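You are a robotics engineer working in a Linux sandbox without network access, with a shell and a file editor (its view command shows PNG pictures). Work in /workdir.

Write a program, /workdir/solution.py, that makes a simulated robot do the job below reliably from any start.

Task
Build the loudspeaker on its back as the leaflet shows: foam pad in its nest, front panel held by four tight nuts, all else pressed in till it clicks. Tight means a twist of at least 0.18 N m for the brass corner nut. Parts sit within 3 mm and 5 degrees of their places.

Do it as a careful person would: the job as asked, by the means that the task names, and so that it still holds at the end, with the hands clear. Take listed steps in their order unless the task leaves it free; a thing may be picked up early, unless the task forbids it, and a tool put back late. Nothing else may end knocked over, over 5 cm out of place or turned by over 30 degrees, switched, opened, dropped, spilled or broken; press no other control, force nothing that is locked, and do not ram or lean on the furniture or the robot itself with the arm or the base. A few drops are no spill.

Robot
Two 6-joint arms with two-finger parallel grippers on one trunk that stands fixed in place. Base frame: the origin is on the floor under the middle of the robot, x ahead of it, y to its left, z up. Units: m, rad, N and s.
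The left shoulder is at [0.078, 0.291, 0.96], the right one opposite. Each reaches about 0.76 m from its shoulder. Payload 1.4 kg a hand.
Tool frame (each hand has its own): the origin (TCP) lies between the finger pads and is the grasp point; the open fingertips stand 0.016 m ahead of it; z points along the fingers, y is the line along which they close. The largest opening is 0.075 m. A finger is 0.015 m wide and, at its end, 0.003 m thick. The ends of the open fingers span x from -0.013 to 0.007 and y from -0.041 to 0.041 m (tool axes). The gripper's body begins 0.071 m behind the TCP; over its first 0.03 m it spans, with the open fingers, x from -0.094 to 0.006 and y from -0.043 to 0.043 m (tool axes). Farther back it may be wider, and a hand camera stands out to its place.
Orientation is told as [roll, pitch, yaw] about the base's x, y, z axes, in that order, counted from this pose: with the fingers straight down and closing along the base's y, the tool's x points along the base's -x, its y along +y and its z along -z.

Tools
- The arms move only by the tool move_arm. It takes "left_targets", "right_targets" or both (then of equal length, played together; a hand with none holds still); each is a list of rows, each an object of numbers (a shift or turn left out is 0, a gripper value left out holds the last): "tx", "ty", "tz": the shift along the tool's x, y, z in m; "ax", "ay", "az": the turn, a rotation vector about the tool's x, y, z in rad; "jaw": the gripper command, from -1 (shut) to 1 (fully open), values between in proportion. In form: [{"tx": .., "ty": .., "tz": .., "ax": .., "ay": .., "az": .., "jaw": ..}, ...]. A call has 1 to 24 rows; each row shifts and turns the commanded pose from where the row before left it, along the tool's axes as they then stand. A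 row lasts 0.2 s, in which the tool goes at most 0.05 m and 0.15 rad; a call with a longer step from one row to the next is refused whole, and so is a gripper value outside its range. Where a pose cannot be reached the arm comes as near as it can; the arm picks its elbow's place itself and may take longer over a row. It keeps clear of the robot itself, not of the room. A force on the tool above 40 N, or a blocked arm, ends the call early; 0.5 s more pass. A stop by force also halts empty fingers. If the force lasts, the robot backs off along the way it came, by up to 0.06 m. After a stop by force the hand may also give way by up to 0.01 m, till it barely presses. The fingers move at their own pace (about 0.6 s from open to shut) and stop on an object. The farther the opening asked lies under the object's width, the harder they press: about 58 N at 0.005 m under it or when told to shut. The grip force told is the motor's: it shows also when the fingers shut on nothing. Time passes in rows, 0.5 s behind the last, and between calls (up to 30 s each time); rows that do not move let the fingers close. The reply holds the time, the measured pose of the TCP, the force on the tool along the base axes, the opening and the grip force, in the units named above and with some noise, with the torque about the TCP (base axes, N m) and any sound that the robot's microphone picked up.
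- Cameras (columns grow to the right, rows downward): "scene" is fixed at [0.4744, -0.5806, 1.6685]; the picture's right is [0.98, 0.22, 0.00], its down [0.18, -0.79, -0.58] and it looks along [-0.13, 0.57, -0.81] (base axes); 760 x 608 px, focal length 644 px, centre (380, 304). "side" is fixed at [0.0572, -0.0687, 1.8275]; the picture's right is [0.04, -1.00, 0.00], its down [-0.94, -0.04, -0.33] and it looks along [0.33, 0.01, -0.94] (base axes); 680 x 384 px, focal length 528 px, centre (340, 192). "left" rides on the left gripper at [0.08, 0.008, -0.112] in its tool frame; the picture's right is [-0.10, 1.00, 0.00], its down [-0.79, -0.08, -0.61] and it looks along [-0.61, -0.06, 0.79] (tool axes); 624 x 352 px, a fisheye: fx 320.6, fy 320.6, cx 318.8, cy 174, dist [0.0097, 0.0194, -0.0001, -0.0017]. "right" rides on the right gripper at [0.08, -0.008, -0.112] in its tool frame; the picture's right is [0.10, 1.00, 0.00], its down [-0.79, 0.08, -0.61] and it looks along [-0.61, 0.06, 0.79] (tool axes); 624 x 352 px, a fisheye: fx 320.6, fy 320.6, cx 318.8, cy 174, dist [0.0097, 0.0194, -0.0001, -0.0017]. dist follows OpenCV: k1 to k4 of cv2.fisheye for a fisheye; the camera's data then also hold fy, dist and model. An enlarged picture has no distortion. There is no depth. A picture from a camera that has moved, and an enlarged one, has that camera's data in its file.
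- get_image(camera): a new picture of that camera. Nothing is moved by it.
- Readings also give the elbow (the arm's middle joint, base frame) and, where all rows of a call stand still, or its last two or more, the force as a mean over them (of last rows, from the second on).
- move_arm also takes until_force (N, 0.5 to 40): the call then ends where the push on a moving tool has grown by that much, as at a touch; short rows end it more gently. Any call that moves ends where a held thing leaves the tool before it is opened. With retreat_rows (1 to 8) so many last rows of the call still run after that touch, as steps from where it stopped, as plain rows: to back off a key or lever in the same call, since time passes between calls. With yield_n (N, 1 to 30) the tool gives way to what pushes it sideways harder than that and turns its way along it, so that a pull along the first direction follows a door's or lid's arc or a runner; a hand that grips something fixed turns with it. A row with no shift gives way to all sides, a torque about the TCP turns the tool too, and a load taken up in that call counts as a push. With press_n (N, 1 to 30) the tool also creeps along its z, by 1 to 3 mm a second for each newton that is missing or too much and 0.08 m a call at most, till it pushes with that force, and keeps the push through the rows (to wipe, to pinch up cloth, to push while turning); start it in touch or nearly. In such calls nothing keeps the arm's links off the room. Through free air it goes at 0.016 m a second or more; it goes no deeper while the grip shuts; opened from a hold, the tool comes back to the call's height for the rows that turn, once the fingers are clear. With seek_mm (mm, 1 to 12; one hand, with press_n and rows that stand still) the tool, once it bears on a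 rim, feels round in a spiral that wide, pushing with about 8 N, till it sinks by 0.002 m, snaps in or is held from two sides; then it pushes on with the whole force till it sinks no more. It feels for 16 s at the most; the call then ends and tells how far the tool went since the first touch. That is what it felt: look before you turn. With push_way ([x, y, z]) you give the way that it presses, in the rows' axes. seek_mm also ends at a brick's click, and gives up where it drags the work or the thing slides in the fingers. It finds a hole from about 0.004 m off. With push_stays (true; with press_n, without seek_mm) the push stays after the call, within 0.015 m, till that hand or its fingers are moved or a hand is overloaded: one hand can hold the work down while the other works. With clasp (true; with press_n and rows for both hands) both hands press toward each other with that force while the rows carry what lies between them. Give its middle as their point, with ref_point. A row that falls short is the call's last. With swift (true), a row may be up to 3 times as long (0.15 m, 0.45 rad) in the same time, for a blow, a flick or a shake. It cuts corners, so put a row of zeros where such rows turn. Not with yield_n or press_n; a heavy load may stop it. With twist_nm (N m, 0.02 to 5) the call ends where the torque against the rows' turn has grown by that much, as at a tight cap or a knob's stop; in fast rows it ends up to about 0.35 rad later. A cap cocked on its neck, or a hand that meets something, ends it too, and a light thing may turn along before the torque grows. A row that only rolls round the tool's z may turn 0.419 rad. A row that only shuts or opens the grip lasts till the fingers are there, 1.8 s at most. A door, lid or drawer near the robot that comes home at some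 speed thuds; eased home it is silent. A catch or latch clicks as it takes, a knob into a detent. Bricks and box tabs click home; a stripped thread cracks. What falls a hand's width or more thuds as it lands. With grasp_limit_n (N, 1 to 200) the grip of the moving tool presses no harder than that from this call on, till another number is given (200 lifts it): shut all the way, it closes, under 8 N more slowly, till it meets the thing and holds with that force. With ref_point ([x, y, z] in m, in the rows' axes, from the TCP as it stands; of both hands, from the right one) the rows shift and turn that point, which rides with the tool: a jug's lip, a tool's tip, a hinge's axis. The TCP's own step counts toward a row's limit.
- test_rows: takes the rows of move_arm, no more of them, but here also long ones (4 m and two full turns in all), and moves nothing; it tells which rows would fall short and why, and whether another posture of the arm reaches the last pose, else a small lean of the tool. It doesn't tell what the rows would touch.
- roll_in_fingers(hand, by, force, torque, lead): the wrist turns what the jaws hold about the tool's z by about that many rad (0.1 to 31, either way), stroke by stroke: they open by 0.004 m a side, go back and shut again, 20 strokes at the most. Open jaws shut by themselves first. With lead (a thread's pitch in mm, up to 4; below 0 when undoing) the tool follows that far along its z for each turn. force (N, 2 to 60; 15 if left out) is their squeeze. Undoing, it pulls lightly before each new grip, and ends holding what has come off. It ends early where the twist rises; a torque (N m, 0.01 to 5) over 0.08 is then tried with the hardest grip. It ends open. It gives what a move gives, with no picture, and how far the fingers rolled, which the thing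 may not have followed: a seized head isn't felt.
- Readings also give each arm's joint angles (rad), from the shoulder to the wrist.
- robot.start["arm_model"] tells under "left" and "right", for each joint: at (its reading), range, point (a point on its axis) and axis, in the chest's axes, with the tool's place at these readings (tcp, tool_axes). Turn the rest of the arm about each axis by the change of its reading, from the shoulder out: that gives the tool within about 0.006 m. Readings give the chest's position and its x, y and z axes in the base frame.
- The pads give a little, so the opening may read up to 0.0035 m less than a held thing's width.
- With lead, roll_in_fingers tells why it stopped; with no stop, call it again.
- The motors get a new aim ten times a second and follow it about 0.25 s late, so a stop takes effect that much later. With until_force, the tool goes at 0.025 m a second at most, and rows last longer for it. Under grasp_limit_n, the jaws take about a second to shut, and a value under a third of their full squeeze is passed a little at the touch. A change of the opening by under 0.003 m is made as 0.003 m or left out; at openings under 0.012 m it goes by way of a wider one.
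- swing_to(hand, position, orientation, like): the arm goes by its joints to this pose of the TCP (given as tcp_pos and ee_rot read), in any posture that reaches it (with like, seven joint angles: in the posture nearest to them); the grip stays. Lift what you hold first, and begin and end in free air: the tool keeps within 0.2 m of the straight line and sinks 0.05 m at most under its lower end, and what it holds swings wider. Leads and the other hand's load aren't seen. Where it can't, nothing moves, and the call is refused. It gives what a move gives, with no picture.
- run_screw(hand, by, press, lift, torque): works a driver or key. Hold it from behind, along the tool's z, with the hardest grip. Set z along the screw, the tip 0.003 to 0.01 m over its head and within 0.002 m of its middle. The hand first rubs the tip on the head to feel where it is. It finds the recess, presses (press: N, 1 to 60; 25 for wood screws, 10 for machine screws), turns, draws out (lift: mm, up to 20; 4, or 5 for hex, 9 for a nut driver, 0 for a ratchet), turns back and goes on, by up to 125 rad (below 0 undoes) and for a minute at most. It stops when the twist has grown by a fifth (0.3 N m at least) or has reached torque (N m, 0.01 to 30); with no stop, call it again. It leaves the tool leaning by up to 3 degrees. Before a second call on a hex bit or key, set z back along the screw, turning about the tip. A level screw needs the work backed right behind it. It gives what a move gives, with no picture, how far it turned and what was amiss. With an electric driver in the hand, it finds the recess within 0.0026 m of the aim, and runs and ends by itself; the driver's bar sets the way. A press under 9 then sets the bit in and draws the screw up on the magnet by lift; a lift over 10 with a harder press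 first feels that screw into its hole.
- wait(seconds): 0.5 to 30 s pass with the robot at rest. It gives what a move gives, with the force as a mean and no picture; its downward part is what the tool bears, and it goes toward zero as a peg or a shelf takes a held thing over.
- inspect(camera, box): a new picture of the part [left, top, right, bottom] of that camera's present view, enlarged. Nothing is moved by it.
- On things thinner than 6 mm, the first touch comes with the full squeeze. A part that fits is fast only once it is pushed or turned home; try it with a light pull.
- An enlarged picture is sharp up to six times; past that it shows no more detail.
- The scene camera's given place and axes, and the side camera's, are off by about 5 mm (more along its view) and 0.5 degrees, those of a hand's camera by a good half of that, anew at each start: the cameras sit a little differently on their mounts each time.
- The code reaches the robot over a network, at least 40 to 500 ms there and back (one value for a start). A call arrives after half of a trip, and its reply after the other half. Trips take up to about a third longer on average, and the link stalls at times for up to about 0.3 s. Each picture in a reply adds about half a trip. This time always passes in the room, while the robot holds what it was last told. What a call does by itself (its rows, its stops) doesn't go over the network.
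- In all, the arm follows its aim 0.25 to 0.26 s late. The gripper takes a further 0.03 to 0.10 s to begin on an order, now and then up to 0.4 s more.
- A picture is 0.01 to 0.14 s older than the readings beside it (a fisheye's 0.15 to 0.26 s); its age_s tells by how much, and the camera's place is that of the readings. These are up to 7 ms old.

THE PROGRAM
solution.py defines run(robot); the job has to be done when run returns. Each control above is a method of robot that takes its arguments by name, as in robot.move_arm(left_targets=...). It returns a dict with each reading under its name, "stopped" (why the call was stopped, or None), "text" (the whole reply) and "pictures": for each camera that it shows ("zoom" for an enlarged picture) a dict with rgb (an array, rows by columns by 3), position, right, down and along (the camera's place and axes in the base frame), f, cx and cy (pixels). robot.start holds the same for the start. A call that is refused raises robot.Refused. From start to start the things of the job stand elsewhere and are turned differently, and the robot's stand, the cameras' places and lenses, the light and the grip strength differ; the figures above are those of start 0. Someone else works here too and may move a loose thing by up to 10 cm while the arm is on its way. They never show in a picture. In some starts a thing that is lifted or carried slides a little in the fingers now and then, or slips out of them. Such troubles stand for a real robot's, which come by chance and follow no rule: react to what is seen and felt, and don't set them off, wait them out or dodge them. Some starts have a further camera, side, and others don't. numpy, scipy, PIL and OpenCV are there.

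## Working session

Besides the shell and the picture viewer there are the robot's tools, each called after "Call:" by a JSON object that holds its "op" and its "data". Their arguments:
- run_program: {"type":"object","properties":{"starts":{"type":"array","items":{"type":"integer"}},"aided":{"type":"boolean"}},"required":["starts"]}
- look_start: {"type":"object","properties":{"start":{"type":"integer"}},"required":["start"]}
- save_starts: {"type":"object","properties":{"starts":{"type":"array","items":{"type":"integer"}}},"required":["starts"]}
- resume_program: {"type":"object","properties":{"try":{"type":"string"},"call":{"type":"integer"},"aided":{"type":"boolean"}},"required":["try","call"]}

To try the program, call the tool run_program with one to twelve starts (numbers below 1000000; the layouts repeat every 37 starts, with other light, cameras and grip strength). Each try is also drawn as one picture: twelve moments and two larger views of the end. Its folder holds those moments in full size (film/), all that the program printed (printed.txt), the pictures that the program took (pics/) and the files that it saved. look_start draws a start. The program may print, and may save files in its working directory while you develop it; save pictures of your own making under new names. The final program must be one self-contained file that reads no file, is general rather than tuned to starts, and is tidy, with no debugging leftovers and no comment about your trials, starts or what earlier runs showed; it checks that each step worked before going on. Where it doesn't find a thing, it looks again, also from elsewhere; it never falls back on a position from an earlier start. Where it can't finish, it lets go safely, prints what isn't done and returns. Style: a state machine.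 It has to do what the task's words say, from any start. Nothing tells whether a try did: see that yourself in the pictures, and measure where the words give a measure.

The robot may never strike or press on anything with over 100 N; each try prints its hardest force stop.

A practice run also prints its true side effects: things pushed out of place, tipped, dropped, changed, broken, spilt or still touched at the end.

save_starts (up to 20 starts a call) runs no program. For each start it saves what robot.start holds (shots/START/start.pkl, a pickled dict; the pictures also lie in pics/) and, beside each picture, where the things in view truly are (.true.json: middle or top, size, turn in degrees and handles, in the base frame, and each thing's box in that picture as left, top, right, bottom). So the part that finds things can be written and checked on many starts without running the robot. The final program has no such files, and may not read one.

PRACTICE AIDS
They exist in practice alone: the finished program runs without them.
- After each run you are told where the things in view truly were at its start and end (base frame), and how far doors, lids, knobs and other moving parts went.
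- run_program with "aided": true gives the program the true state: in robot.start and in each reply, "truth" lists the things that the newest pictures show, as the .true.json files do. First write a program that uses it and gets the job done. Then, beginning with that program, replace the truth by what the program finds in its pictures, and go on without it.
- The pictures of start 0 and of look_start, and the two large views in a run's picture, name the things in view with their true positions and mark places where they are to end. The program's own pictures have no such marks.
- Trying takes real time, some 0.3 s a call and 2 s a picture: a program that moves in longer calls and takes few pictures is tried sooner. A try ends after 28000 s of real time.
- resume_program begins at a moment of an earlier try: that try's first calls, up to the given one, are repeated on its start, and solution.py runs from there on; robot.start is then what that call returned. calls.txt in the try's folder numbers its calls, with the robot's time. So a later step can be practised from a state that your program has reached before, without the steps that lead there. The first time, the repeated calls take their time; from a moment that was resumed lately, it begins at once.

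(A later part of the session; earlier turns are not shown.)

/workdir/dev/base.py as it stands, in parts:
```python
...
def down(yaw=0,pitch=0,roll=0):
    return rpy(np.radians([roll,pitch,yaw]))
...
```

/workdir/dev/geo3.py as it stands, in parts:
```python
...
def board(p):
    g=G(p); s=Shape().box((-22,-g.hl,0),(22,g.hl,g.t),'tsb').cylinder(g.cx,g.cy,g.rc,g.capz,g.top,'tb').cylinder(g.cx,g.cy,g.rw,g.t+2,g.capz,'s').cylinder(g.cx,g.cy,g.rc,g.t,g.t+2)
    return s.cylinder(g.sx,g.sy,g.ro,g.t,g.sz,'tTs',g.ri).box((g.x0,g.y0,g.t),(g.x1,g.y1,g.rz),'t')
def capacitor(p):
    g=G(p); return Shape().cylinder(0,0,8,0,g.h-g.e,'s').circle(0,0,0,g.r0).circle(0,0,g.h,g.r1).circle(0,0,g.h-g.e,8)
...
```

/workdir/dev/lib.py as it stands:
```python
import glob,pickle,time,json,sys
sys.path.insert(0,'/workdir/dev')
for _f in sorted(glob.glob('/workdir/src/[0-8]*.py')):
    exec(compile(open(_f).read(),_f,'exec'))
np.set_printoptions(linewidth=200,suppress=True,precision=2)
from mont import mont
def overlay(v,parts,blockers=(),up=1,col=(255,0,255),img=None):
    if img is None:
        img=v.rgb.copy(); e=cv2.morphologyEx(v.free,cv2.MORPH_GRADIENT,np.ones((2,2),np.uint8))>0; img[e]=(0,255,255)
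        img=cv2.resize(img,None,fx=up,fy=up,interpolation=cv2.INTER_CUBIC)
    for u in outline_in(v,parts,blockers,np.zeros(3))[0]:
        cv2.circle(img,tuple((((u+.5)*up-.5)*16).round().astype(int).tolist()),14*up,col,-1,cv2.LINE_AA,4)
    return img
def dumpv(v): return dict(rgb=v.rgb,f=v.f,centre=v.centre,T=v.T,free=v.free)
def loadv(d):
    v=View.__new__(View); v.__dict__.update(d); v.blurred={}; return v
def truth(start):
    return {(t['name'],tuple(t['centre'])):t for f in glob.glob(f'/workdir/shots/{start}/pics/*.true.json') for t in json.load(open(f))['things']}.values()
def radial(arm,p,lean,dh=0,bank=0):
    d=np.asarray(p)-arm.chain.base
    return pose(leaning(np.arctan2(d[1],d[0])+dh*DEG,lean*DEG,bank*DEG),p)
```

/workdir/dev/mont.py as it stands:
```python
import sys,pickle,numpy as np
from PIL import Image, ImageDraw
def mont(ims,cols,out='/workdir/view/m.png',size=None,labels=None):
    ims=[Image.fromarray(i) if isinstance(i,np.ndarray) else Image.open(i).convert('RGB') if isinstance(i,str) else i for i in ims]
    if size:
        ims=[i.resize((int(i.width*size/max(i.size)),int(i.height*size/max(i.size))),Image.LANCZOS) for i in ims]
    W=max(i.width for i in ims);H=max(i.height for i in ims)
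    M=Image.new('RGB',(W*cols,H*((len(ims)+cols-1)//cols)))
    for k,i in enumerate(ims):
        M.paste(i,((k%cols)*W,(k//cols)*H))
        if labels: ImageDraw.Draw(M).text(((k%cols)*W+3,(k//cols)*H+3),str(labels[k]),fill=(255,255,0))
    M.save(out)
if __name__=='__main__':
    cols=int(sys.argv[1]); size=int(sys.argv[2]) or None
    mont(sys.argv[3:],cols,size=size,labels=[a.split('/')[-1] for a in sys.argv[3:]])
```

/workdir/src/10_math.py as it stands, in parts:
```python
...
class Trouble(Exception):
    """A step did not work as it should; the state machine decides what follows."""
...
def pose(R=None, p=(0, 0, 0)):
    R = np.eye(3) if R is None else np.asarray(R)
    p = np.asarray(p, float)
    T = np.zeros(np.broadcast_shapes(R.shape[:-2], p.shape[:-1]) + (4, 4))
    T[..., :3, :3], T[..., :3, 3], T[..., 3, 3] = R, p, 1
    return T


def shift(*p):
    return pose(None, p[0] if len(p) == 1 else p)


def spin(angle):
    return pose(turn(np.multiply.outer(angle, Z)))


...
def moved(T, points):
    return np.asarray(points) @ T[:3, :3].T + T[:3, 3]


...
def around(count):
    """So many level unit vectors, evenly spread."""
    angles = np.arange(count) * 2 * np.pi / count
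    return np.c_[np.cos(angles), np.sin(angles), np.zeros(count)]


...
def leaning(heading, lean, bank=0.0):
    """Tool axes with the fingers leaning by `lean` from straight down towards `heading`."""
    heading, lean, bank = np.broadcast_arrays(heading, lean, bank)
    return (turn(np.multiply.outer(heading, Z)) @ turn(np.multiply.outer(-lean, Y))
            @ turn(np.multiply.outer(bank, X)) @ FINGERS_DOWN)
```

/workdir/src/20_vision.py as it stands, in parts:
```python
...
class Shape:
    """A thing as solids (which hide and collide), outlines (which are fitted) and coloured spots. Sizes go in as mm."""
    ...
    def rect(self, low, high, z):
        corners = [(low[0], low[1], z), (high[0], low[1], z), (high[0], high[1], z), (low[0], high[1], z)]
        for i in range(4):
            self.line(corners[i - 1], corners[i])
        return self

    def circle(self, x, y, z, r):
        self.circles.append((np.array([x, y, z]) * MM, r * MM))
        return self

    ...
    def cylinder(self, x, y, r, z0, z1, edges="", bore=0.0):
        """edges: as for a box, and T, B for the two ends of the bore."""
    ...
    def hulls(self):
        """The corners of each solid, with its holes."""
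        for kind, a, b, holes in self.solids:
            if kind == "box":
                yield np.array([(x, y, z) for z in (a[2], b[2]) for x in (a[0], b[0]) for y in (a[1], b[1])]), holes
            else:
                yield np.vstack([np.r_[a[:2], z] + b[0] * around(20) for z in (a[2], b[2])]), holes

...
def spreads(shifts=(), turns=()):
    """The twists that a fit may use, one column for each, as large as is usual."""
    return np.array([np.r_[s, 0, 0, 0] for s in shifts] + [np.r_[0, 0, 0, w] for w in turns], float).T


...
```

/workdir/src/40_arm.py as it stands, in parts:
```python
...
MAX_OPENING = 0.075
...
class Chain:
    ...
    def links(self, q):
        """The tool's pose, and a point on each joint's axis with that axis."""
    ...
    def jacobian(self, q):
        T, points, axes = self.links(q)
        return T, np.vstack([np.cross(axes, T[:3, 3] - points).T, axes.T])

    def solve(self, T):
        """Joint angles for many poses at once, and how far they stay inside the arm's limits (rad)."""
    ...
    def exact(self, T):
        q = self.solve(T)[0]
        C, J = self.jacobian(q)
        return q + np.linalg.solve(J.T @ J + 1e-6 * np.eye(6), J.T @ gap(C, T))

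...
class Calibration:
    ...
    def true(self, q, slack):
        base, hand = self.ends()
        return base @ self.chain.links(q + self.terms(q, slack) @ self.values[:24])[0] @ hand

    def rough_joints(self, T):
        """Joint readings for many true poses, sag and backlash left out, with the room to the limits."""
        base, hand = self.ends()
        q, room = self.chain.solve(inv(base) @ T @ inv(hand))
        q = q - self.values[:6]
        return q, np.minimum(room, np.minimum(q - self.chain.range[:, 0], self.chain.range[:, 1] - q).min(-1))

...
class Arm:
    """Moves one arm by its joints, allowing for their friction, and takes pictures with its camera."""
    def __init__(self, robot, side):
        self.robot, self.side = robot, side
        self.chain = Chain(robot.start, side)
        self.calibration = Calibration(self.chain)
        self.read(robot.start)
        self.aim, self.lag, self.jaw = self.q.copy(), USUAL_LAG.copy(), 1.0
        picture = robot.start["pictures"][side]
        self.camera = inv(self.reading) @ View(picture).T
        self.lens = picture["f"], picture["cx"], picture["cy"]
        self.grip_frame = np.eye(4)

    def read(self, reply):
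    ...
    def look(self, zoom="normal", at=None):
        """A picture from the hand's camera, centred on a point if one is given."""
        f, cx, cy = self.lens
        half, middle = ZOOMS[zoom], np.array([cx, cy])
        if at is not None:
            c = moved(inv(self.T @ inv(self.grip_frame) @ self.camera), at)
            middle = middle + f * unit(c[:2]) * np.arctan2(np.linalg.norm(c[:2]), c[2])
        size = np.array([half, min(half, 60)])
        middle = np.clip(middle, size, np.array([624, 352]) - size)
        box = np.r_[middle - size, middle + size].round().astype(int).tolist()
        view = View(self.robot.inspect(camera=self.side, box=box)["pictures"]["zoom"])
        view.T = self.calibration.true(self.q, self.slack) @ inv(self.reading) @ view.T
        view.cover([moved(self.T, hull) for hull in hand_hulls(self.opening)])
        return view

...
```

```bash
cd /workdir && cat > src/30_models.py <<'E'


# ---------------------------------------------------------------- the things of the job (mm)

CORNERS = [(1, 1), (1, -1), (-1, -1), (-1, 1)]
BOARD_THICKNESS, FLOOR, RIM, FACE, STUD_TOP = 10.5, 10.0, 84.0, 93.0, 105.0
STUDS = [(97 * i, 57 * j) for i, j in CORNERS]
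HOLES = [(-36, 0, 43), (70, 0, 16.5), (37, 44, 12.4), (37, -44, 12.4)]
PANEL_REST = (0, 178, 14)


def board_shape():
    """The work board with its pegs and the rails under the panel; the origin is on its top."""
    s = Shape().rect((-146.7, -377), (146.7, 377), 0)
    for y in (-215, -270):
        s.cylinder(-28, y, 7, 0, 16)
    return s


def cabinet_shape():
    s = Shape()
    s.rect((-109.8, -70), (109.8, 70), RIM).rect((-109.8, -70), (109.8, 70), 0).rect((-99.6, -59.6), (99.6, 59.6), RIM)
    s.box((-110, -70, 0), (110, 70, FLOOR)).circle(52, 16, FLOOR, 14.1).circle(52, -19, FLOOR, 7.6)
    for i in (1, -1):
        s.box((-109.8, 59.6 * i, 0), (109.8, 70 * i, RIM)).box((99.6 * i, -70, 0), (109.8 * i, 70, RIM))
    for i, j in CORNERS:
        s.line((109.8 * i, 70 * j, 0), (109.8 * i, 70 * j, RIM)).box((90 * i, 50 * j, 0), (100 * i, 60 * j, RIM))
        s.cylinder(97 * i, 57 * j, 3, RIM, STUD_TOP, "s")
        for grown in (0, 4):
            x, y, z = 52 + (22.8 + grown) * i, (35.7 + grown) * j, FLOOR + 6
            s.line((x, y, z), (x, 24.7 * j, z)).line((x, y, z), (52 + 11.8 * i, y, z))
    return s


def panel_shape():
    holes = HOLES + [(x, y, 3.25) for x, y in STUDS]
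    s = Shape().box((-110, -70, 0), (110, 70, FACE - RIM), "t", holes)
    for x, y, r in holes:
        s.circle(x, y, FACE - RIM, r)
        if r > 10:
            s.circle(x, y, 0, r)
    return s


def crossover_shape():
    s = Shape().box((-22, -35, 0), (22, 35, 3.7), "tsb").box((-20, -31.6, 3.7), (-14.1, -2.1, 8.5), "t")
    s.cylinder(0, 16, 14.1, 26, 28, "tb").cylinder(0, 16, 13.5, 5.7, 26, "s").cylinder(0, 16, 14.1, 3.7, 5.7)
    return s.cylinder(0, -19, 11, 3.7, 10, "tTs", 8.5)


def capacitor_shape():
    return Shape().cylinder(0, 0, 8, 0.6, 31.4, "s").cylinder(0, 0, 7.3, 0, 32, "tb")


def foam_shape():
    return Shape().box((-39.8, -24.6, 0), (39.8, 24.6, 25.8), "tsb")


def nut_shape():
    return Shape().cylinder(0, 0, 11.5, 0, 11, "tsbT", 3.3)


def tube_shape():
    s = Shape().cylinder(0, 0, 10.9, 0, 1.5, "bB", 9.4).cylinder(0, 0, 12.05, 1.5, 30, "s", 9.5)
    return s.cylinder(0, 0, 15, 30, 39, "tsbT", 9.5)


def tweeter_shape():
    s = Shape().cylinder(0, 0, 15.8, 0, 15, "sb").cylinder(0, 0, 22, 15, 25, "tsb")
    return s.circle(0, 0, 25, 11.2).cylinder(0, 0, 8, 25, 30)


def woofer_shape():
    s = Shape().cylinder(0, 0, 25.7, 0, 14, "sb").cylinder(0, 0, 28, 14, 30).cylinder(0, 0, 40, 34, 41)
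    s.cylinder(0, 0, 50, 41.3, 44.3, "tbT", 41).circle(0, 0, 42, 34.4)
    return s.cylinder(0, 0, 11, 41.3, 55, "s").cylinder(0, 0, 7, 55, 64)


def ring_shape():
    return Shape().cylinder(0, 0, 51, 0, 9, "tbTB", 42)


# A finger's cut at several depths: tool z, x of its slanting edge, thickness.
FINGER = np.array([(16, -7.5, 3), (2, -17, 5), (-11, -28, 7), (-25, -43, 12.5), (-38, -57, 18), (-58, -85, 28),
                   (-72, -95, 30)])


def finger_shape():
    """The outline of the open fingers as their own camera sees it, in tool axes."""
    outline = np.array([(-38.6, 38.65, -21.6), (-22.6, 37.15, -6.6), (-12.6, 36.85, 5.4), (-6.1, 36.8, 13.4),
                        (6.4, 36.85, 16), (6.4, 39.8, 16), (6.9, 41.85, 2.4), (7.4, 43.65, -10.6), (7.4, 49.3, -24.6),
                        (7.4, 54.85, -37.6)])
    s = Shape()
    for points in (outline, outline * [1, -1, 1]):
        for a, b in zip(points, points[1:]):
            s.line(a, b)
    return s


def hand_hulls(opening, spare):
    """Convex pieces that hold the fingers and the gripper's body, in tool axes, grown by `spare` mm."""
    pieces = [[(x, side * (opening * 500 + y), z + spare * (z > 15)) for z, back, thick in pair
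               for x in (back - spare, 7.5 + spare) for y in (-spare, thick + spare)]
              for side in (1, -1) for pair in zip(FINGER, FINGER[1:])]
    pieces.append([(x, y, z) for x in (-97, 10) for y in (-48, 48) for z in (-68 + spare, -100)])
    return [np.array(piece) * MM for piece in pieces]


def hand_points(opening):
    """Points all over the hand and its camera, closest together at the fingertips, in tool axes."""
    points = []
    for z in (16, 12, 7, 1, -6, -14, -23, -34, -46, -58, -70):
        back, thick = (np.interp(-z, -FINGER[:, 0], FINGER[:, k]) for k in (1, 2))
        xs = np.linspace(back, 7, 3 + int(-back / 20))
        ys = (0, thick) if thick < 12 else (0, thick / 2, thick)
        points += [(x, side * (opening * 500 + y), z) for x in xs for y in ys for side in (1, -1)]
    points += [(x, y, -69) for x in np.linspace(-96, 9, 7) for y in np.linspace(-45, 45, 5)]
    points += [(x, y, z) for x, y in [(-96, -45), (-96, 0), (-96, 45), (10, -45), (10, 0), (10, 45)] for z in (-85, -103)]
    points += [p + (-44, 0, z) for p in 42 * around(8) for z in (-135, -175, -215)]
    points += [(x, y, z) for x in (62, 82, 102) for y in (-26, 0, 26) for z in (-95, -135)]
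    points += [(x, y, -118) for x in (15, 38) for y in (-14, 14)]
    return np.array(points) * MM
E
cat > src/50_scene.py <<'E'


# ---------------------------------------------------------------- what stands where, and how to hold it

Grasps = namedtuple("Grasps", "G width cost")
PAD_POINTS = [(-1, 6), (-1, 10), (2, 12), (-4, 12)]


def pinches(points, headings, leans, banks, width, cost=0.0, lowest=None):
    """Tool poses that put a point of the pads on a point of the part; `lowest` bounds the fingertips from below."""
    rows = np.array([(*p, h, lean, bank, *pad) for p in points for h in headings for lean in leans for bank in banks
                     for pad in PAD_POINTS], float)
    R = leaning(*(rows[:, 3:6].T * DEG))
    pad = np.c_[rows[:, 6], np.zeros(len(rows)), rows[:, 7]]
    p = rows[:, :3] - np.einsum("nij,nj->ni", R, pad)
    cost = cost + 0.06 * (rows[:, 7] - 6) + (rows[:, 5] / 14) ** 2
    keep = np.ones(len(rows), bool)
    if lowest is not None:
        tips = np.array([(x, y * (width / 2 + 3), 16) for x in (-7.5, 7) for y in (1, -1)])
        keep = (p[:, 2:] + R[:, 2] @ tips.T).min(1) >= lowest
    return Grasps(pose(R, p * MM)[keep], np.full(keep.sum(), width * MM), cost[keep])


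def joined(*grasps):
    return Grasps(*(np.concatenate(column) for column in zip(*grasps)))


class Kind:
    """A sort of part. `turns`: it looks the same after 1/turns of a turn about its axis (0: after any)."""

    def __init__(self, name, shape, turns, grasps=None, entry=0.0):
        self.name, self.shape, self.turns, self.grasps, self.entry = name, shape, turns, grasps, entry * MM
        self.corners = shape.corners()
        self.middle = np.array([0, 0, self.corners[:, 2].max() / 2])

    def spins(self):
        count = self.turns or 36
        return spin(np.arange(count) * 2 * np.pi / count)


def make_kinds():
    leans, banks, any_lean = range(-20, 51, 5), (-10, 0, 10), range(-135, 136, 5)
    web = np.degrees(np.arctan2(44, 73))
    panel = joined(
        pinches([(30, 0, 5)], (90, -90), leans, banks, 46.5, lowest=-7),
        pinches([(-36, 56.5, 5), (-36, -56.5, 5)], (0, 180), leans, banks, 27, 0.8, lowest=-7),
        pinches([(-94.5, 0, 5)], (90, -90), leans, banks, 31, 1.5, lowest=-7),
        *(pinches([(13.6, 29.9 * j, 5)], (web * j + 90, web * j - 90), leans, banks, 30, 0.4, lowest=-7) for j in (1, -1)))
    return {kind.name: kind for kind in (
        Kind("cabinet", cabinet_shape(), 1),
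        Kind("crossover", crossover_shape(), 1, pinches([(0, 16, 21)], range(0, 360, 10), leans, (0,), 28, lowest=11), 6),
        Kind("capacitor", capacitor_shape(), 0, pinches([(0, 0, z) for z in (10, 16, 21, 26)], (0,), any_lean, (0,), 16), 6.3),
        Kind("foam", foam_shape(), 2, pinches([(x, 0, 17) for x in (-12, 0, 12)], (0, 180), leans, banks, 50, lowest=8), 7),
        Kind("panel", panel_shape(), 1, panel, STUD_TOP - RIM),
        Kind("nut", nut_shape(), 0, pinches([(0, 0, z) for z in (7, 9)], (0,), leans, (0,), 23, lowest=2), STUD_TOP - FACE),
        Kind("tube", tube_shape(), 0, joined(pinches([(0, 0, z) for z in (10, 16)], (0,), any_lean, (0,), 24),
                                             pinches([(0, 0, 34)], (0,), any_lean, (0,), 30)), 30),
        Kind("tweeter", tweeter_shape(), 0, pinches([(0, 0, z) for z in (21, 23)], (0,), leans, (0,), 44, lowest=17), 15),
        Kind("woofer", woofer_shape(), 0, pinches([(0, 0, z) for z in (51, 54)], (0,), leans, (0,), 22, lowest=45.5), 41.3),
        Kind("ring", ring_shape(), 0, pinches([(0, 46.5 * j, z) for j in (1, -1) for z in (6.5, 8)], (0,), leans, banks, 9,
                                              lowest=2), 1))}


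class Thing:
    def __init__(self, kind, T):
        self.kind, self.T, self.fitted = kind, T, False

    @property
    def part(self):
        return self.kind.shape, self.T

    @property
    def middle(self):
        return moved(self.T, self.kind.middle)


class Relief:
    """The heights of everything on the table, to tell how clear of it a hand is."""
    ORIGIN, SIZE, MARGINS = np.array([-0.05, -0.8]), (1000, 1600), (0, 2, 4, 7, 12, 18)

    def __init__(self, board, parts):
        top = board[2, 3]
        self.ground = np.full(self.SIZE, top - BOARD_THICKNESS * MM, np.float32)
        self.stamp(self.ground, Shape().box((-150, -380, -10), (150, 380, 0)), board)
        heights = np.full(self.SIZE, top - 0.1, np.float32)
        behind = Shape()
        for x in range(153, 400, 15):
            behind.box((x, -900, 0), (600, 900, np.clip(1.9 * (x - 140), 95, 275)))
        trunk = Shape().box((-50, -460, 0), (150, 460, 885))
        for y in (-300, 300):
            trunk.cylinder(60, y, 65, 0, 1050)
        for shape, T in parts + [(behind, board), (trunk, np.eye(4))]:
            self.stamp(heights, shape, T)
        self.layers = [heights]
        for inner, outer in zip(self.MARGINS, self.MARGINS[1:]):
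            disc = cv2.getStructuringElement(cv2.MORPH_ELLIPSE, (2 * (outer - inner) + 1,) * 2)
            self.layers.append(cv2.dilate(self.layers[-1], disc))

    def cells(self, points):
        return np.clip(((points[..., :2] - self.ORIGIN) / MM + 0.5).astype(int), 0, np.array(self.SIZE) - 1)

    def stamp(self, heights, shape, T):
        for corners, holes in shape.hulls():
            corners = moved(T, corners)
            cells = self.cells(corners)
            low, high = cells.min(0), cells.max(0) + 1
            mask = np.zeros(high - low, np.uint8)
            cv2.fillConvexPoly(mask, cv2.convexHull((cells - low)[:, ::-1].astype(np.int32)), 1)
            for x, y, r in holes if abs(T[2, 2]) > 0.99 else ():
                centre = self.cells(moved(T, [x, y, 0])) - low
                cv2.circle(mask, (int(centre[1]), int(centre[0])), int(r / MM), 0, -1)
            patch = heights[low[0]:high[0], low[1]:high[1]]
            patch[mask > 0] = np.maximum(patch[mask > 0], corners[:, 2].max())

    def height(self, points, layer=0):
        i, j = np.moveaxis(self.cells(np.asarray(points)), -1, 0)
        return np.maximum(self.ground[i, j], self.layers[layer][i, j])

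    def clearance(self, poses, points):
        """For each pose: how far the points stay from the things, and how far above the table or board."""
        world = points @ np.swapaxes(poses[:, :3, :3], 1, 2) + poses[:, None, :3, 3]
        cells, z = self.cells(world), world[..., 2]
        index = cells[..., 0] * self.SIZE[1] + cells[..., 1]
        clear = np.full(z.shape, -1.0)
        for margin, layer in zip(self.MARGINS, self.layers):
            clear = np.maximum(clear, np.minimum(z - layer.ravel()[index], (margin + 0.5) * MM))
        return clear.min(1), (z - self.ground.ravel()[index]).min(1)


class Scene:
    def __init__(self, kinds, board):
        self.kinds, self.board, self.board_shape = kinds, board, board_shape()
        self.things = []

    def all(self, name):
        return [thing for thing in self.things if thing.kind.name == name]

    @property
    def cabinet(self):
        return self.all("cabinet")[0]

    def parts(self, *without):
        return [thing.part for thing in self.things if thing not in without] + [(self.board_shape, self.board)]

    def relief(self, *without):
        return Relief(self.board, self.parts(*without))
E
cat > src/60_plan.py <<'E'


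# ---------------------------------------------------------------- planning

SPARE_OPENINGS = (0.022, 0.011)
Move = namedtuple("Move", "cost arm G width pick place")
Stand = namedtuple("Stand", "T opening")


def awkwardness(arm, relief, poses, opening, lift, floor=0.0015):
    """What it costs to have the hand at each pose: infinite where it cannot be, or cannot come straight down."""
    cost = np.full(len(poses), np.inf)
    index = np.flatnonzero(poses[:, 2, 2] < -0.45)
    if len(index):
        room = np.minimum(*(arm.calibration.rough_joints(shift(0, 0, up) @ poses[index])[1] for up in (0, lift)))
        index, room = index[room > 0.04], room[room > 0.04]
    if len(index):
        clear, above = relief.clearance(poses[index], hand_points(opening))
        lean = np.arccos(-poses[index, 2, 2])
        cost[index] = np.where((clear > 0.0018) & (above > floor),
                               (0.005 / np.maximum(clear, 1e-4)) ** 2 + 0.1 / room + (lean / 0.6) ** 2, np.inf)
    return cost


def stands(arm, relief, kind, T, lift, spares=SPARE_OPENINGS):
    """For each grasp of a part at T: the least cost, with the hand's pose and opening at that cost."""
    grasps, spins = kind.grasps, kind.spins()
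    poses = T @ spins[None] @ grasps.G[:, None]
    cost, opening = np.full(poses.shape[:2], np.inf), np.zeros(poses.shape[:2])
    skew = np.abs(poses[..., 2, 1])
    for width in np.unique(grasps.width):
        for extra, spare in enumerate(spares):
            rows = (grasps.width == width)[:, None] & (skew < 0.4) & (cost > 1.5)
            wide = min(width + spare, MAX_OPENING)
            now = awkwardness(arm, relief, poses[rows], wide, lift) + 0.6 * extra + (skew[rows] / 0.3) ** 2
            opening[rows] = np.where(now < cost[rows], wide, opening[rows])
            cost[rows] = np.minimum(now, cost[rows])
    best = np.arange(len(cost)), cost.argmin(1)
    return cost[best], poses[best], opening[best]


def lifted(arm, q, rise):
    """The joints with the hand higher: straight up as far as the arm reaches, then by the shoulder alone."""
    T = arm.chain.links(q)[0]
    rises = np.linspace(rise, 0, 9)
    straight = rises[np.argmax(np.r_[arm.chain.solve(shift(np.outer(rises[:-1], Z)) @ T)[1] > 0.02, True])]
    q = arm.chain.exact(shift(0, 0, straight) @ T) if straight else q.copy()
    q[1] += (rise - straight) / arm.chain.jacobian(q)[1][2, 1]
    return q


def route(arm, relief, goal, points):
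    """Joint aims that lead to the goal: up, across and down, as low as is safe."""
    start = arm.q
    heights = [arm.calibration.true(q, 0 * q)[2, 3] for q in (start, goal)]
    for level in np.arange(min(heights), 1.12, 0.02):
        ends = [lifted(arm, q, max(level - z, 0)) for q, z in zip((start, goal), heights)]
        line = np.linspace(*ends, 3 + int(np.abs(ends[1] - ends[0]).max() / 0.04))
        poses = np.array([arm.calibration.true(q, 0 * q) for q in line]) @ arm.grip_frame
        clear, above = relief.clearance(poses, points)
        far = np.linalg.norm(poses[-1, :3, 3] - poses[0, :3, 3]) + 0.1 * np.abs(ends[1] - ends[0]).max()
        if min(clear.min(), above.min()) > np.clip(0.25 * far, 0.004, 0.018):
            halfway = [lifted(arm, q, max(level - z, 0) / 2) for q, z in zip((start, goal), heights)]
            aims = [start, halfway[0], *ends, halfway[1], goal]
            return [b for a, b in zip(aims, aims[1:]) if np.abs(a - b).max() > 1e-4] or [goal]
    raise Trouble("no free way for the hand")
E
python3 - <<'E'
p='/workdir/src/40_arm.py'; s=open(p).read()
s=s.replace("hand_hulls(self.opening)]","hand_hulls(self.opening, self.finger_doubt)]")
s=s.replace("        self.grip_frame = np.eye(4)\n","        self.grip_frame, self.finger_doubt = np.eye(4), 6.0\n")
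s+='''
    def find_fingers(self, views):
        """Learns where the open fingers are from views whose poses are given in the hand's axes."""
        tries = [fit(views, [(finger_shape(), np.eye(4))], np.zeros(3), spreads(np.eye(3) * size, np.eye(3) * 0.003))
                 for size in (0.003, 0.004, 0.005)]
        best = max(tries, key=lambda found: found.score)
        if best.score > 0.5:
            self.grip_frame, self.finger_doubt = best.move, 1.5
        return best.score > 0.5
'''
open(p,'w').write(s)
E
cd dev && cat > t2.py <<'E'
from lib import *
class Fake:
    def __init__(s,n): s.start=pickle.load(open(f'/workdir/shots/{n}/start.pkl','rb'))
t=time.time(); K=make_kinds(); print(time.time()-t,{k:len(v.grasps.G) for k,v in K.items() if v.grasps},len(hand_points(.05)))
r=Fake(0); A=[Arm(r,s) for s in ('left','right')]
SEAT=dict(crossover=[(52,0,10)],capacitor=[(52,-19,13.7)],foam=[(-45,0,10)],panel=[(0,0,84)],nut=[(x,y,93) for x,y in STUDS],tube=[(37,44,63),(37,-44,63)],tweeter=[(70,0,78)],woofer=[(-36,0,51.7)],ring=[(-36,0,96)])
def hl(T): 
    h=np.degrees(np.arctan2(-T[0,1],T[1,1])); f=spin(-h*DEG)[:3,:3]@T[:3,2]; return '%4.0f/%3.0f/%3.0f'%(h,np.degrees(np.arctan2(f[0],-f[2])),np.degrees(np.arcsin(T[2,1])))
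for bx,by in ((.326,-.006),(.426,.094),(.526,-.106),(.526,.094),(.526,-.006)):
    W=shift(bx,by,.7705); S=Scene(K,W); S.things.append(Thing(K['cabinet'],W)); print('board',bx,by)
    for n,seats in SEAT.items():
        for p in seats:
            t=time.time(); rel=S.relief(); t1=time.time()-t; T=W@shift(np.array(p)*MM); o=[]
            for a in A:
                c,P,w=stands(a,rel,K[n],T,K[n].entry+.01+(0.06 if p[2]<20 else 0)); c=c+K[n].grasps.cost; i=c.argmin(); o.append('%5.1f %s w%2.0f n%3d'%(c[i],hl(P[i]),w[i]*1000,np.isfinite(c).sum()))
            print('  %-10s%-16s'%(n,p[:2]),' | '.join(o),'%.2f %.2f'%(t1,time.time()-t))
            S.things.append(Thing(K[n],T))
E
python3 t2.py
```

```text
0.008484601974487305 {'crossover': 1545, 'capacitor': 880, 'foam': 240, 'panel': 1556, 'nut': 35, 'tube': 660, 'tweeter': 19, 'woofer': 46, 'ring': 66} 343
board 0.326 -0.006
  crossover (52, 0)            nan -160/  0/  0 w 0 n144 |   1.8   60/ 30/  0 w50 n 99 0.06 0.15
  capacitor (52, -19)          1.1  -70/ 25/  0 w38 n102 |   0.8  100/  0/  0 w38 n 98 0.05 0.74
  foam      (-45, 0)           2.3   -0/  5/  0 w61 n 84 |   2.3   -0/  5/  0 w61 n 84 0.04 0.06
  panel     (0, 0)             0.4  -90/  5/  0 w68 n719 |   0.4   90/  5/  0 w68 n731 0.04 0.09
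  nut       (97, 57)           nan -150/  0/  0 w 0 n 30 |   2.2  -70/-10/  0 w45 n 27 0.04 0.07
  nut       (97, -57)          2.3   70/-10/  0 w45 n 21 |   1.7  -70/  0/  0 w45 n 35 0.04 0.07
  nut       (-97, -57)         nan -160/  0/  0 w 0 n 30 |   nan  170/  0/  0 w 0 n 30 0.04 0.09
  nut       (-97, 57)          nan -160/  0/  0 w 0 n 30 |   nan  170/  0/  0 w 0 n 30 0.04 0.09
  tube      (37, 44)           inf   -0/-135/  0 w 0 n  0 |   inf   -0/-135/  0 w 0 n  0 0.04 0.43
  tube      (37, -44)          inf   -0/-135/  0 w 0 n  0 |   inf   -0/-135/  0 w 0 n  0 0.04 0.44
  tweeter   (70, 0)            nan -160/  0/  0 w 0 n 14 |   2.3  -60/  0/  0 w66 n 19 0.04 0.07
  woofer    (-36, 0)           nan -160/  0/  0 w 0 n 41 |   nan  170/  0/  0 w 0 n 41 0.04 0.08
  ring      (-36, 0)           nan -160/  0/  0 w 0 n 56 |   nan  170/  0/  0 w 0 n 56 0.04 0.14
board 0.426 0.094
  crossover (52, 0)            1.7 -130/  0/  0 w50 n145 |   2.3   60/ 30/  0 w50 n 18 0.04 0.07
  capacitor (52, -19)          1.1  -70/ 25/  0 w38 n115 |   4.2   70/ 30/  0 w27 n 24 0.03 0.46
  foam      (-45, 0)           2.3   -0/  5/  0 w61 n110 |   2.6   -0/ 15/  0 w61 n 36 0.03 0.05
  panel     (0, 0)             0.4  -90/ 10/  0 w68 n780 |   1.7   -0/ 10/  0 w49 n271 0.03 0.08
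  nut       (97, 57)           2.0 -130/ -5/  0 w45 n 35 |   6.3   40/ 45/  0 w45 n  2 0.03 0.05
  nut       (97, -57)          2.9   90/-15/  0 w45 n 15 |   4.3   40/ 30/  0 w45 n  5 0.03 0.05
  nut       (-97, -57)         nan -160/  0/  0 w 0 n 30 |   nan  170/  0/  0 w 0 n 30 0.03 0.08
  nut       (-97, 57)          nan -150/  0/  0 w 0 n 30 |   2.7  -60/-10/  0 w45 n 18 0.03 0.07
  tube      (37, 44)           inf   -0/-135/  0 w 0 n  0 |   inf   -0/-135/  0 w 0 n  0 0.03 0.28
  tube      (37, -44)          inf   -0/-135/  0 w 0 n  0 |   inf   -0/-135/  0 w 0 n  0 0.03 0.28
  tweeter   (70, 0)            2.7   90/  0/  0 w66 n 19 |   inf   -0/  0/  0 w 0 n  0 0.04 0.05
  woofer    (-36, 0)           nan -150/  0/  0 w 0 n 41 |   1.2   50/ 20/  0 w44 n 23 0.03 0.06
  ring      (-36, 0)           nan -150/  0/  0 w 0 n 56 |   1.3  150/  0/  0 w31 n 64 0.04 0.09
board 0.526 -0.106
  crossover (52, 0)            inf   -0/-20/  0 w 0 n  0 |   2.0   60/ 30/  0 w50 n 34 0.03 0.04
  capacitor (52, -19)          inf   -0/-135/  0 w 0 n  0 |   4.8   70/ 30/  0 w27 n 34 0.03 0.19
  foam      (-45, 0)           inf   -0/-20/  0 w 0 n  0 |   2.4   -0/ 10/  0 w61 n 82 0.03 0.04
  panel     (0, 0)             2.7   -0/ 30/  0 w49 n 95 |   1.2  -90/-20/  0 w68 n492 0.03 0.06
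  nut       (97, 57)           6.6  -30/ 50/  0 w45 n  1 |   5.5   20/ 40/  0 w45 n  3 0.03 0.04
  nut       (97, -57)          inf   -0/-20/  0 w 0 n  0 |   4.7   10/ 30/  0 w45 n  5 0.03 0.04
  nut       (-97, -57)         4.8  -50/ 35/  0 w45 n  4 |   1.6  -80/  0/  0 w45 n 35 0.03 0.06
  nut       (-97, 57)          nan -160/  0/  0 w 0 n 22 |   1.7  140/  0/  0 w45 n 35 0.03 0.06
  tube      (37, 44)           inf   -0/-135/  0 w 0 n  0 |   inf   -0/-135/  0 w 0 n  0 0.03 0.14
  tube      (37, -44)          inf   -0/-135/  0 w 0 n  0 |   inf   -0/-135/  0 w 0 n  0 0.03 0.16
  tweeter   (70, 0)            inf   -0/  0/  0 w 0 n  0 |   7.6   20/ 30/  0 w66 n  1 0.03 0.04
  woofer    (-36, 0)           2.1  -40/ 40/  0 w44 n  4 |   0.9   20/ 15/  0 w44 n 41 0.03 0.05
  ring      (-36, 0)           2.3 -160/-20/  0 w31 n 13 |   1.2  120/  0/  0 w31 n 66 0.03 0.06
board 0.526 0.094
  crossover (52, 0)            3.2   10/ 25/  0 w39 n 13 |   inf   -0/-20/  0 w 0 n  0 0.03 0.05
  capacitor (52, -19)          2.1  -60/ 35/  0 w38 n 49 |   inf   -0/-135/  0 w 0 n  0 0.03 0.18
  foam      (-45, 0)           2.4   -0/ 10/  0 w61 n 78 |   inf   -0/-20/  0 w 0 n  0 0.03 0.04
  panel     (0, 0)             1.3   90/-20/  0 w68 n461 |   2.5   -0/ 30/  0 w49 n109 0.03 0.06
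  nut       (97, 57)           4.7  -10/ 35/  0 w45 n  5 |   inf   -0/-20/  0 w 0 n  0 0.03 0.04
  nut       (97, -57)          5.6  -20/ 40/  0 w45 n  3 |   6.5   30/ 50/  0 w45 n  1 0.03 0.04
  nut       (-97, -57)         nan -150/  0/  0 w 0 n 30 |   2.2  -70/-10/  0 w45 n 27 0.03 0.06
  nut       (-97, 57)          1.6   80/  0/  0 w45 n 35 |   4.7   50/ 35/  0 w45 n  5 0.03 0.06
  tube      (37, 44)           inf   -0/-135/  0 w 0 n  0 |   inf   -0/-135/  0 w 0 n  0 0.03 0.15
  tube      (37, -44)          inf   -0/-135/  0 w 0 n  0 |   inf   -0/-135/  0 w 0 n  0 0.03 0.14
  tweeter   (70, 0)            7.7  -20/ 30/  0 w66 n  1 |   inf   -0/  0/  0 w 0 n  0 0.03 0.04
  woofer    (-36, 0)           0.9  -30/ 15/  0 w44 n 40 |   2.0   40/ 35/  0 w44 n  4 0.03 0.05
  ring      (-36, 0)           1.2   70/  0/  0 w31 n 66 |   2.2  160/-15/  0 w31 n 17 0.03 0.06
board 0.526 -0.006
  crossover (52, 0)            6.6   10/ 40/  0 w39 n  1 |   4.0   10/ 35/  0 w39 n  6 0.03 0.04
  capacitor (52, -19)          3.0  -70/ 45/  0 w38 n 17 |   6.1   -0/ 35/  0 w27 n 12 0.03 0.15
  foam      (-45, 0)           2.8   -0/ 20/  0 w61 n 28 |   2.6   -0/ 15/  0 w61 n 32 0.03 0.04
  panel     (0, 0)             1.8   -0/ 15/  0 w49 n226 |   1.7   -0/ 15/  0 w49 n245 0.03 0.06
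  nut       (97, 57)           5.4  -20/ 40/  0 w45 n  3 |   6.7   20/ 50/  0 w45 n  1 0.03 0.04
  nut       (97, -57)          8.0  -20/ 50/  0 w45 n  1 |   5.4   20/ 40/  0 w45 n  3 0.03 0.04
  nut       (-97, -57)         2.4 -160/-10/  0 w45 n 21 |   1.7  -70/  0/  0 w45 n 35 0.03 0.06
  nut       (-97, 57)          nan -150/  0/  0 w 0 n 30 |   2.3  -70/-10/  0 w45 n 22 0.03 0.06
  tube      (37, 44)           inf   -0/-135/  0 w 0 n  0 |   inf   -0/-135/  0 w 0 n  0 0.03 0.13
  tube      (37, -44)          inf   -0/-135/  0 w 0 n  0 |   inf   -0/-135/  0 w 0 n  0 0.03 0.14
  tweeter   (70, 0)            inf   -0/  0/  0 w 0 n  0 |   inf   -0/  0/  0 w 0 n  0 0.03 0.03
  woofer    (-36, 0)           1.3  -40/ 25/  0 w44 n 12 |   1.3   30/ 25/  0 w44 n 19 0.03 0.05
  ring      (-36, 0)           nan -150/  0/  0 w 0 n 52 |   1.3  -70/ -5/  0 w31 n 58 0.03 0.06/workdir/src/60_plan.py:19: RuntimeWarning: invalid value encountered in arccos
  lean = np.arccos(-poses[index, 2, 2])
```

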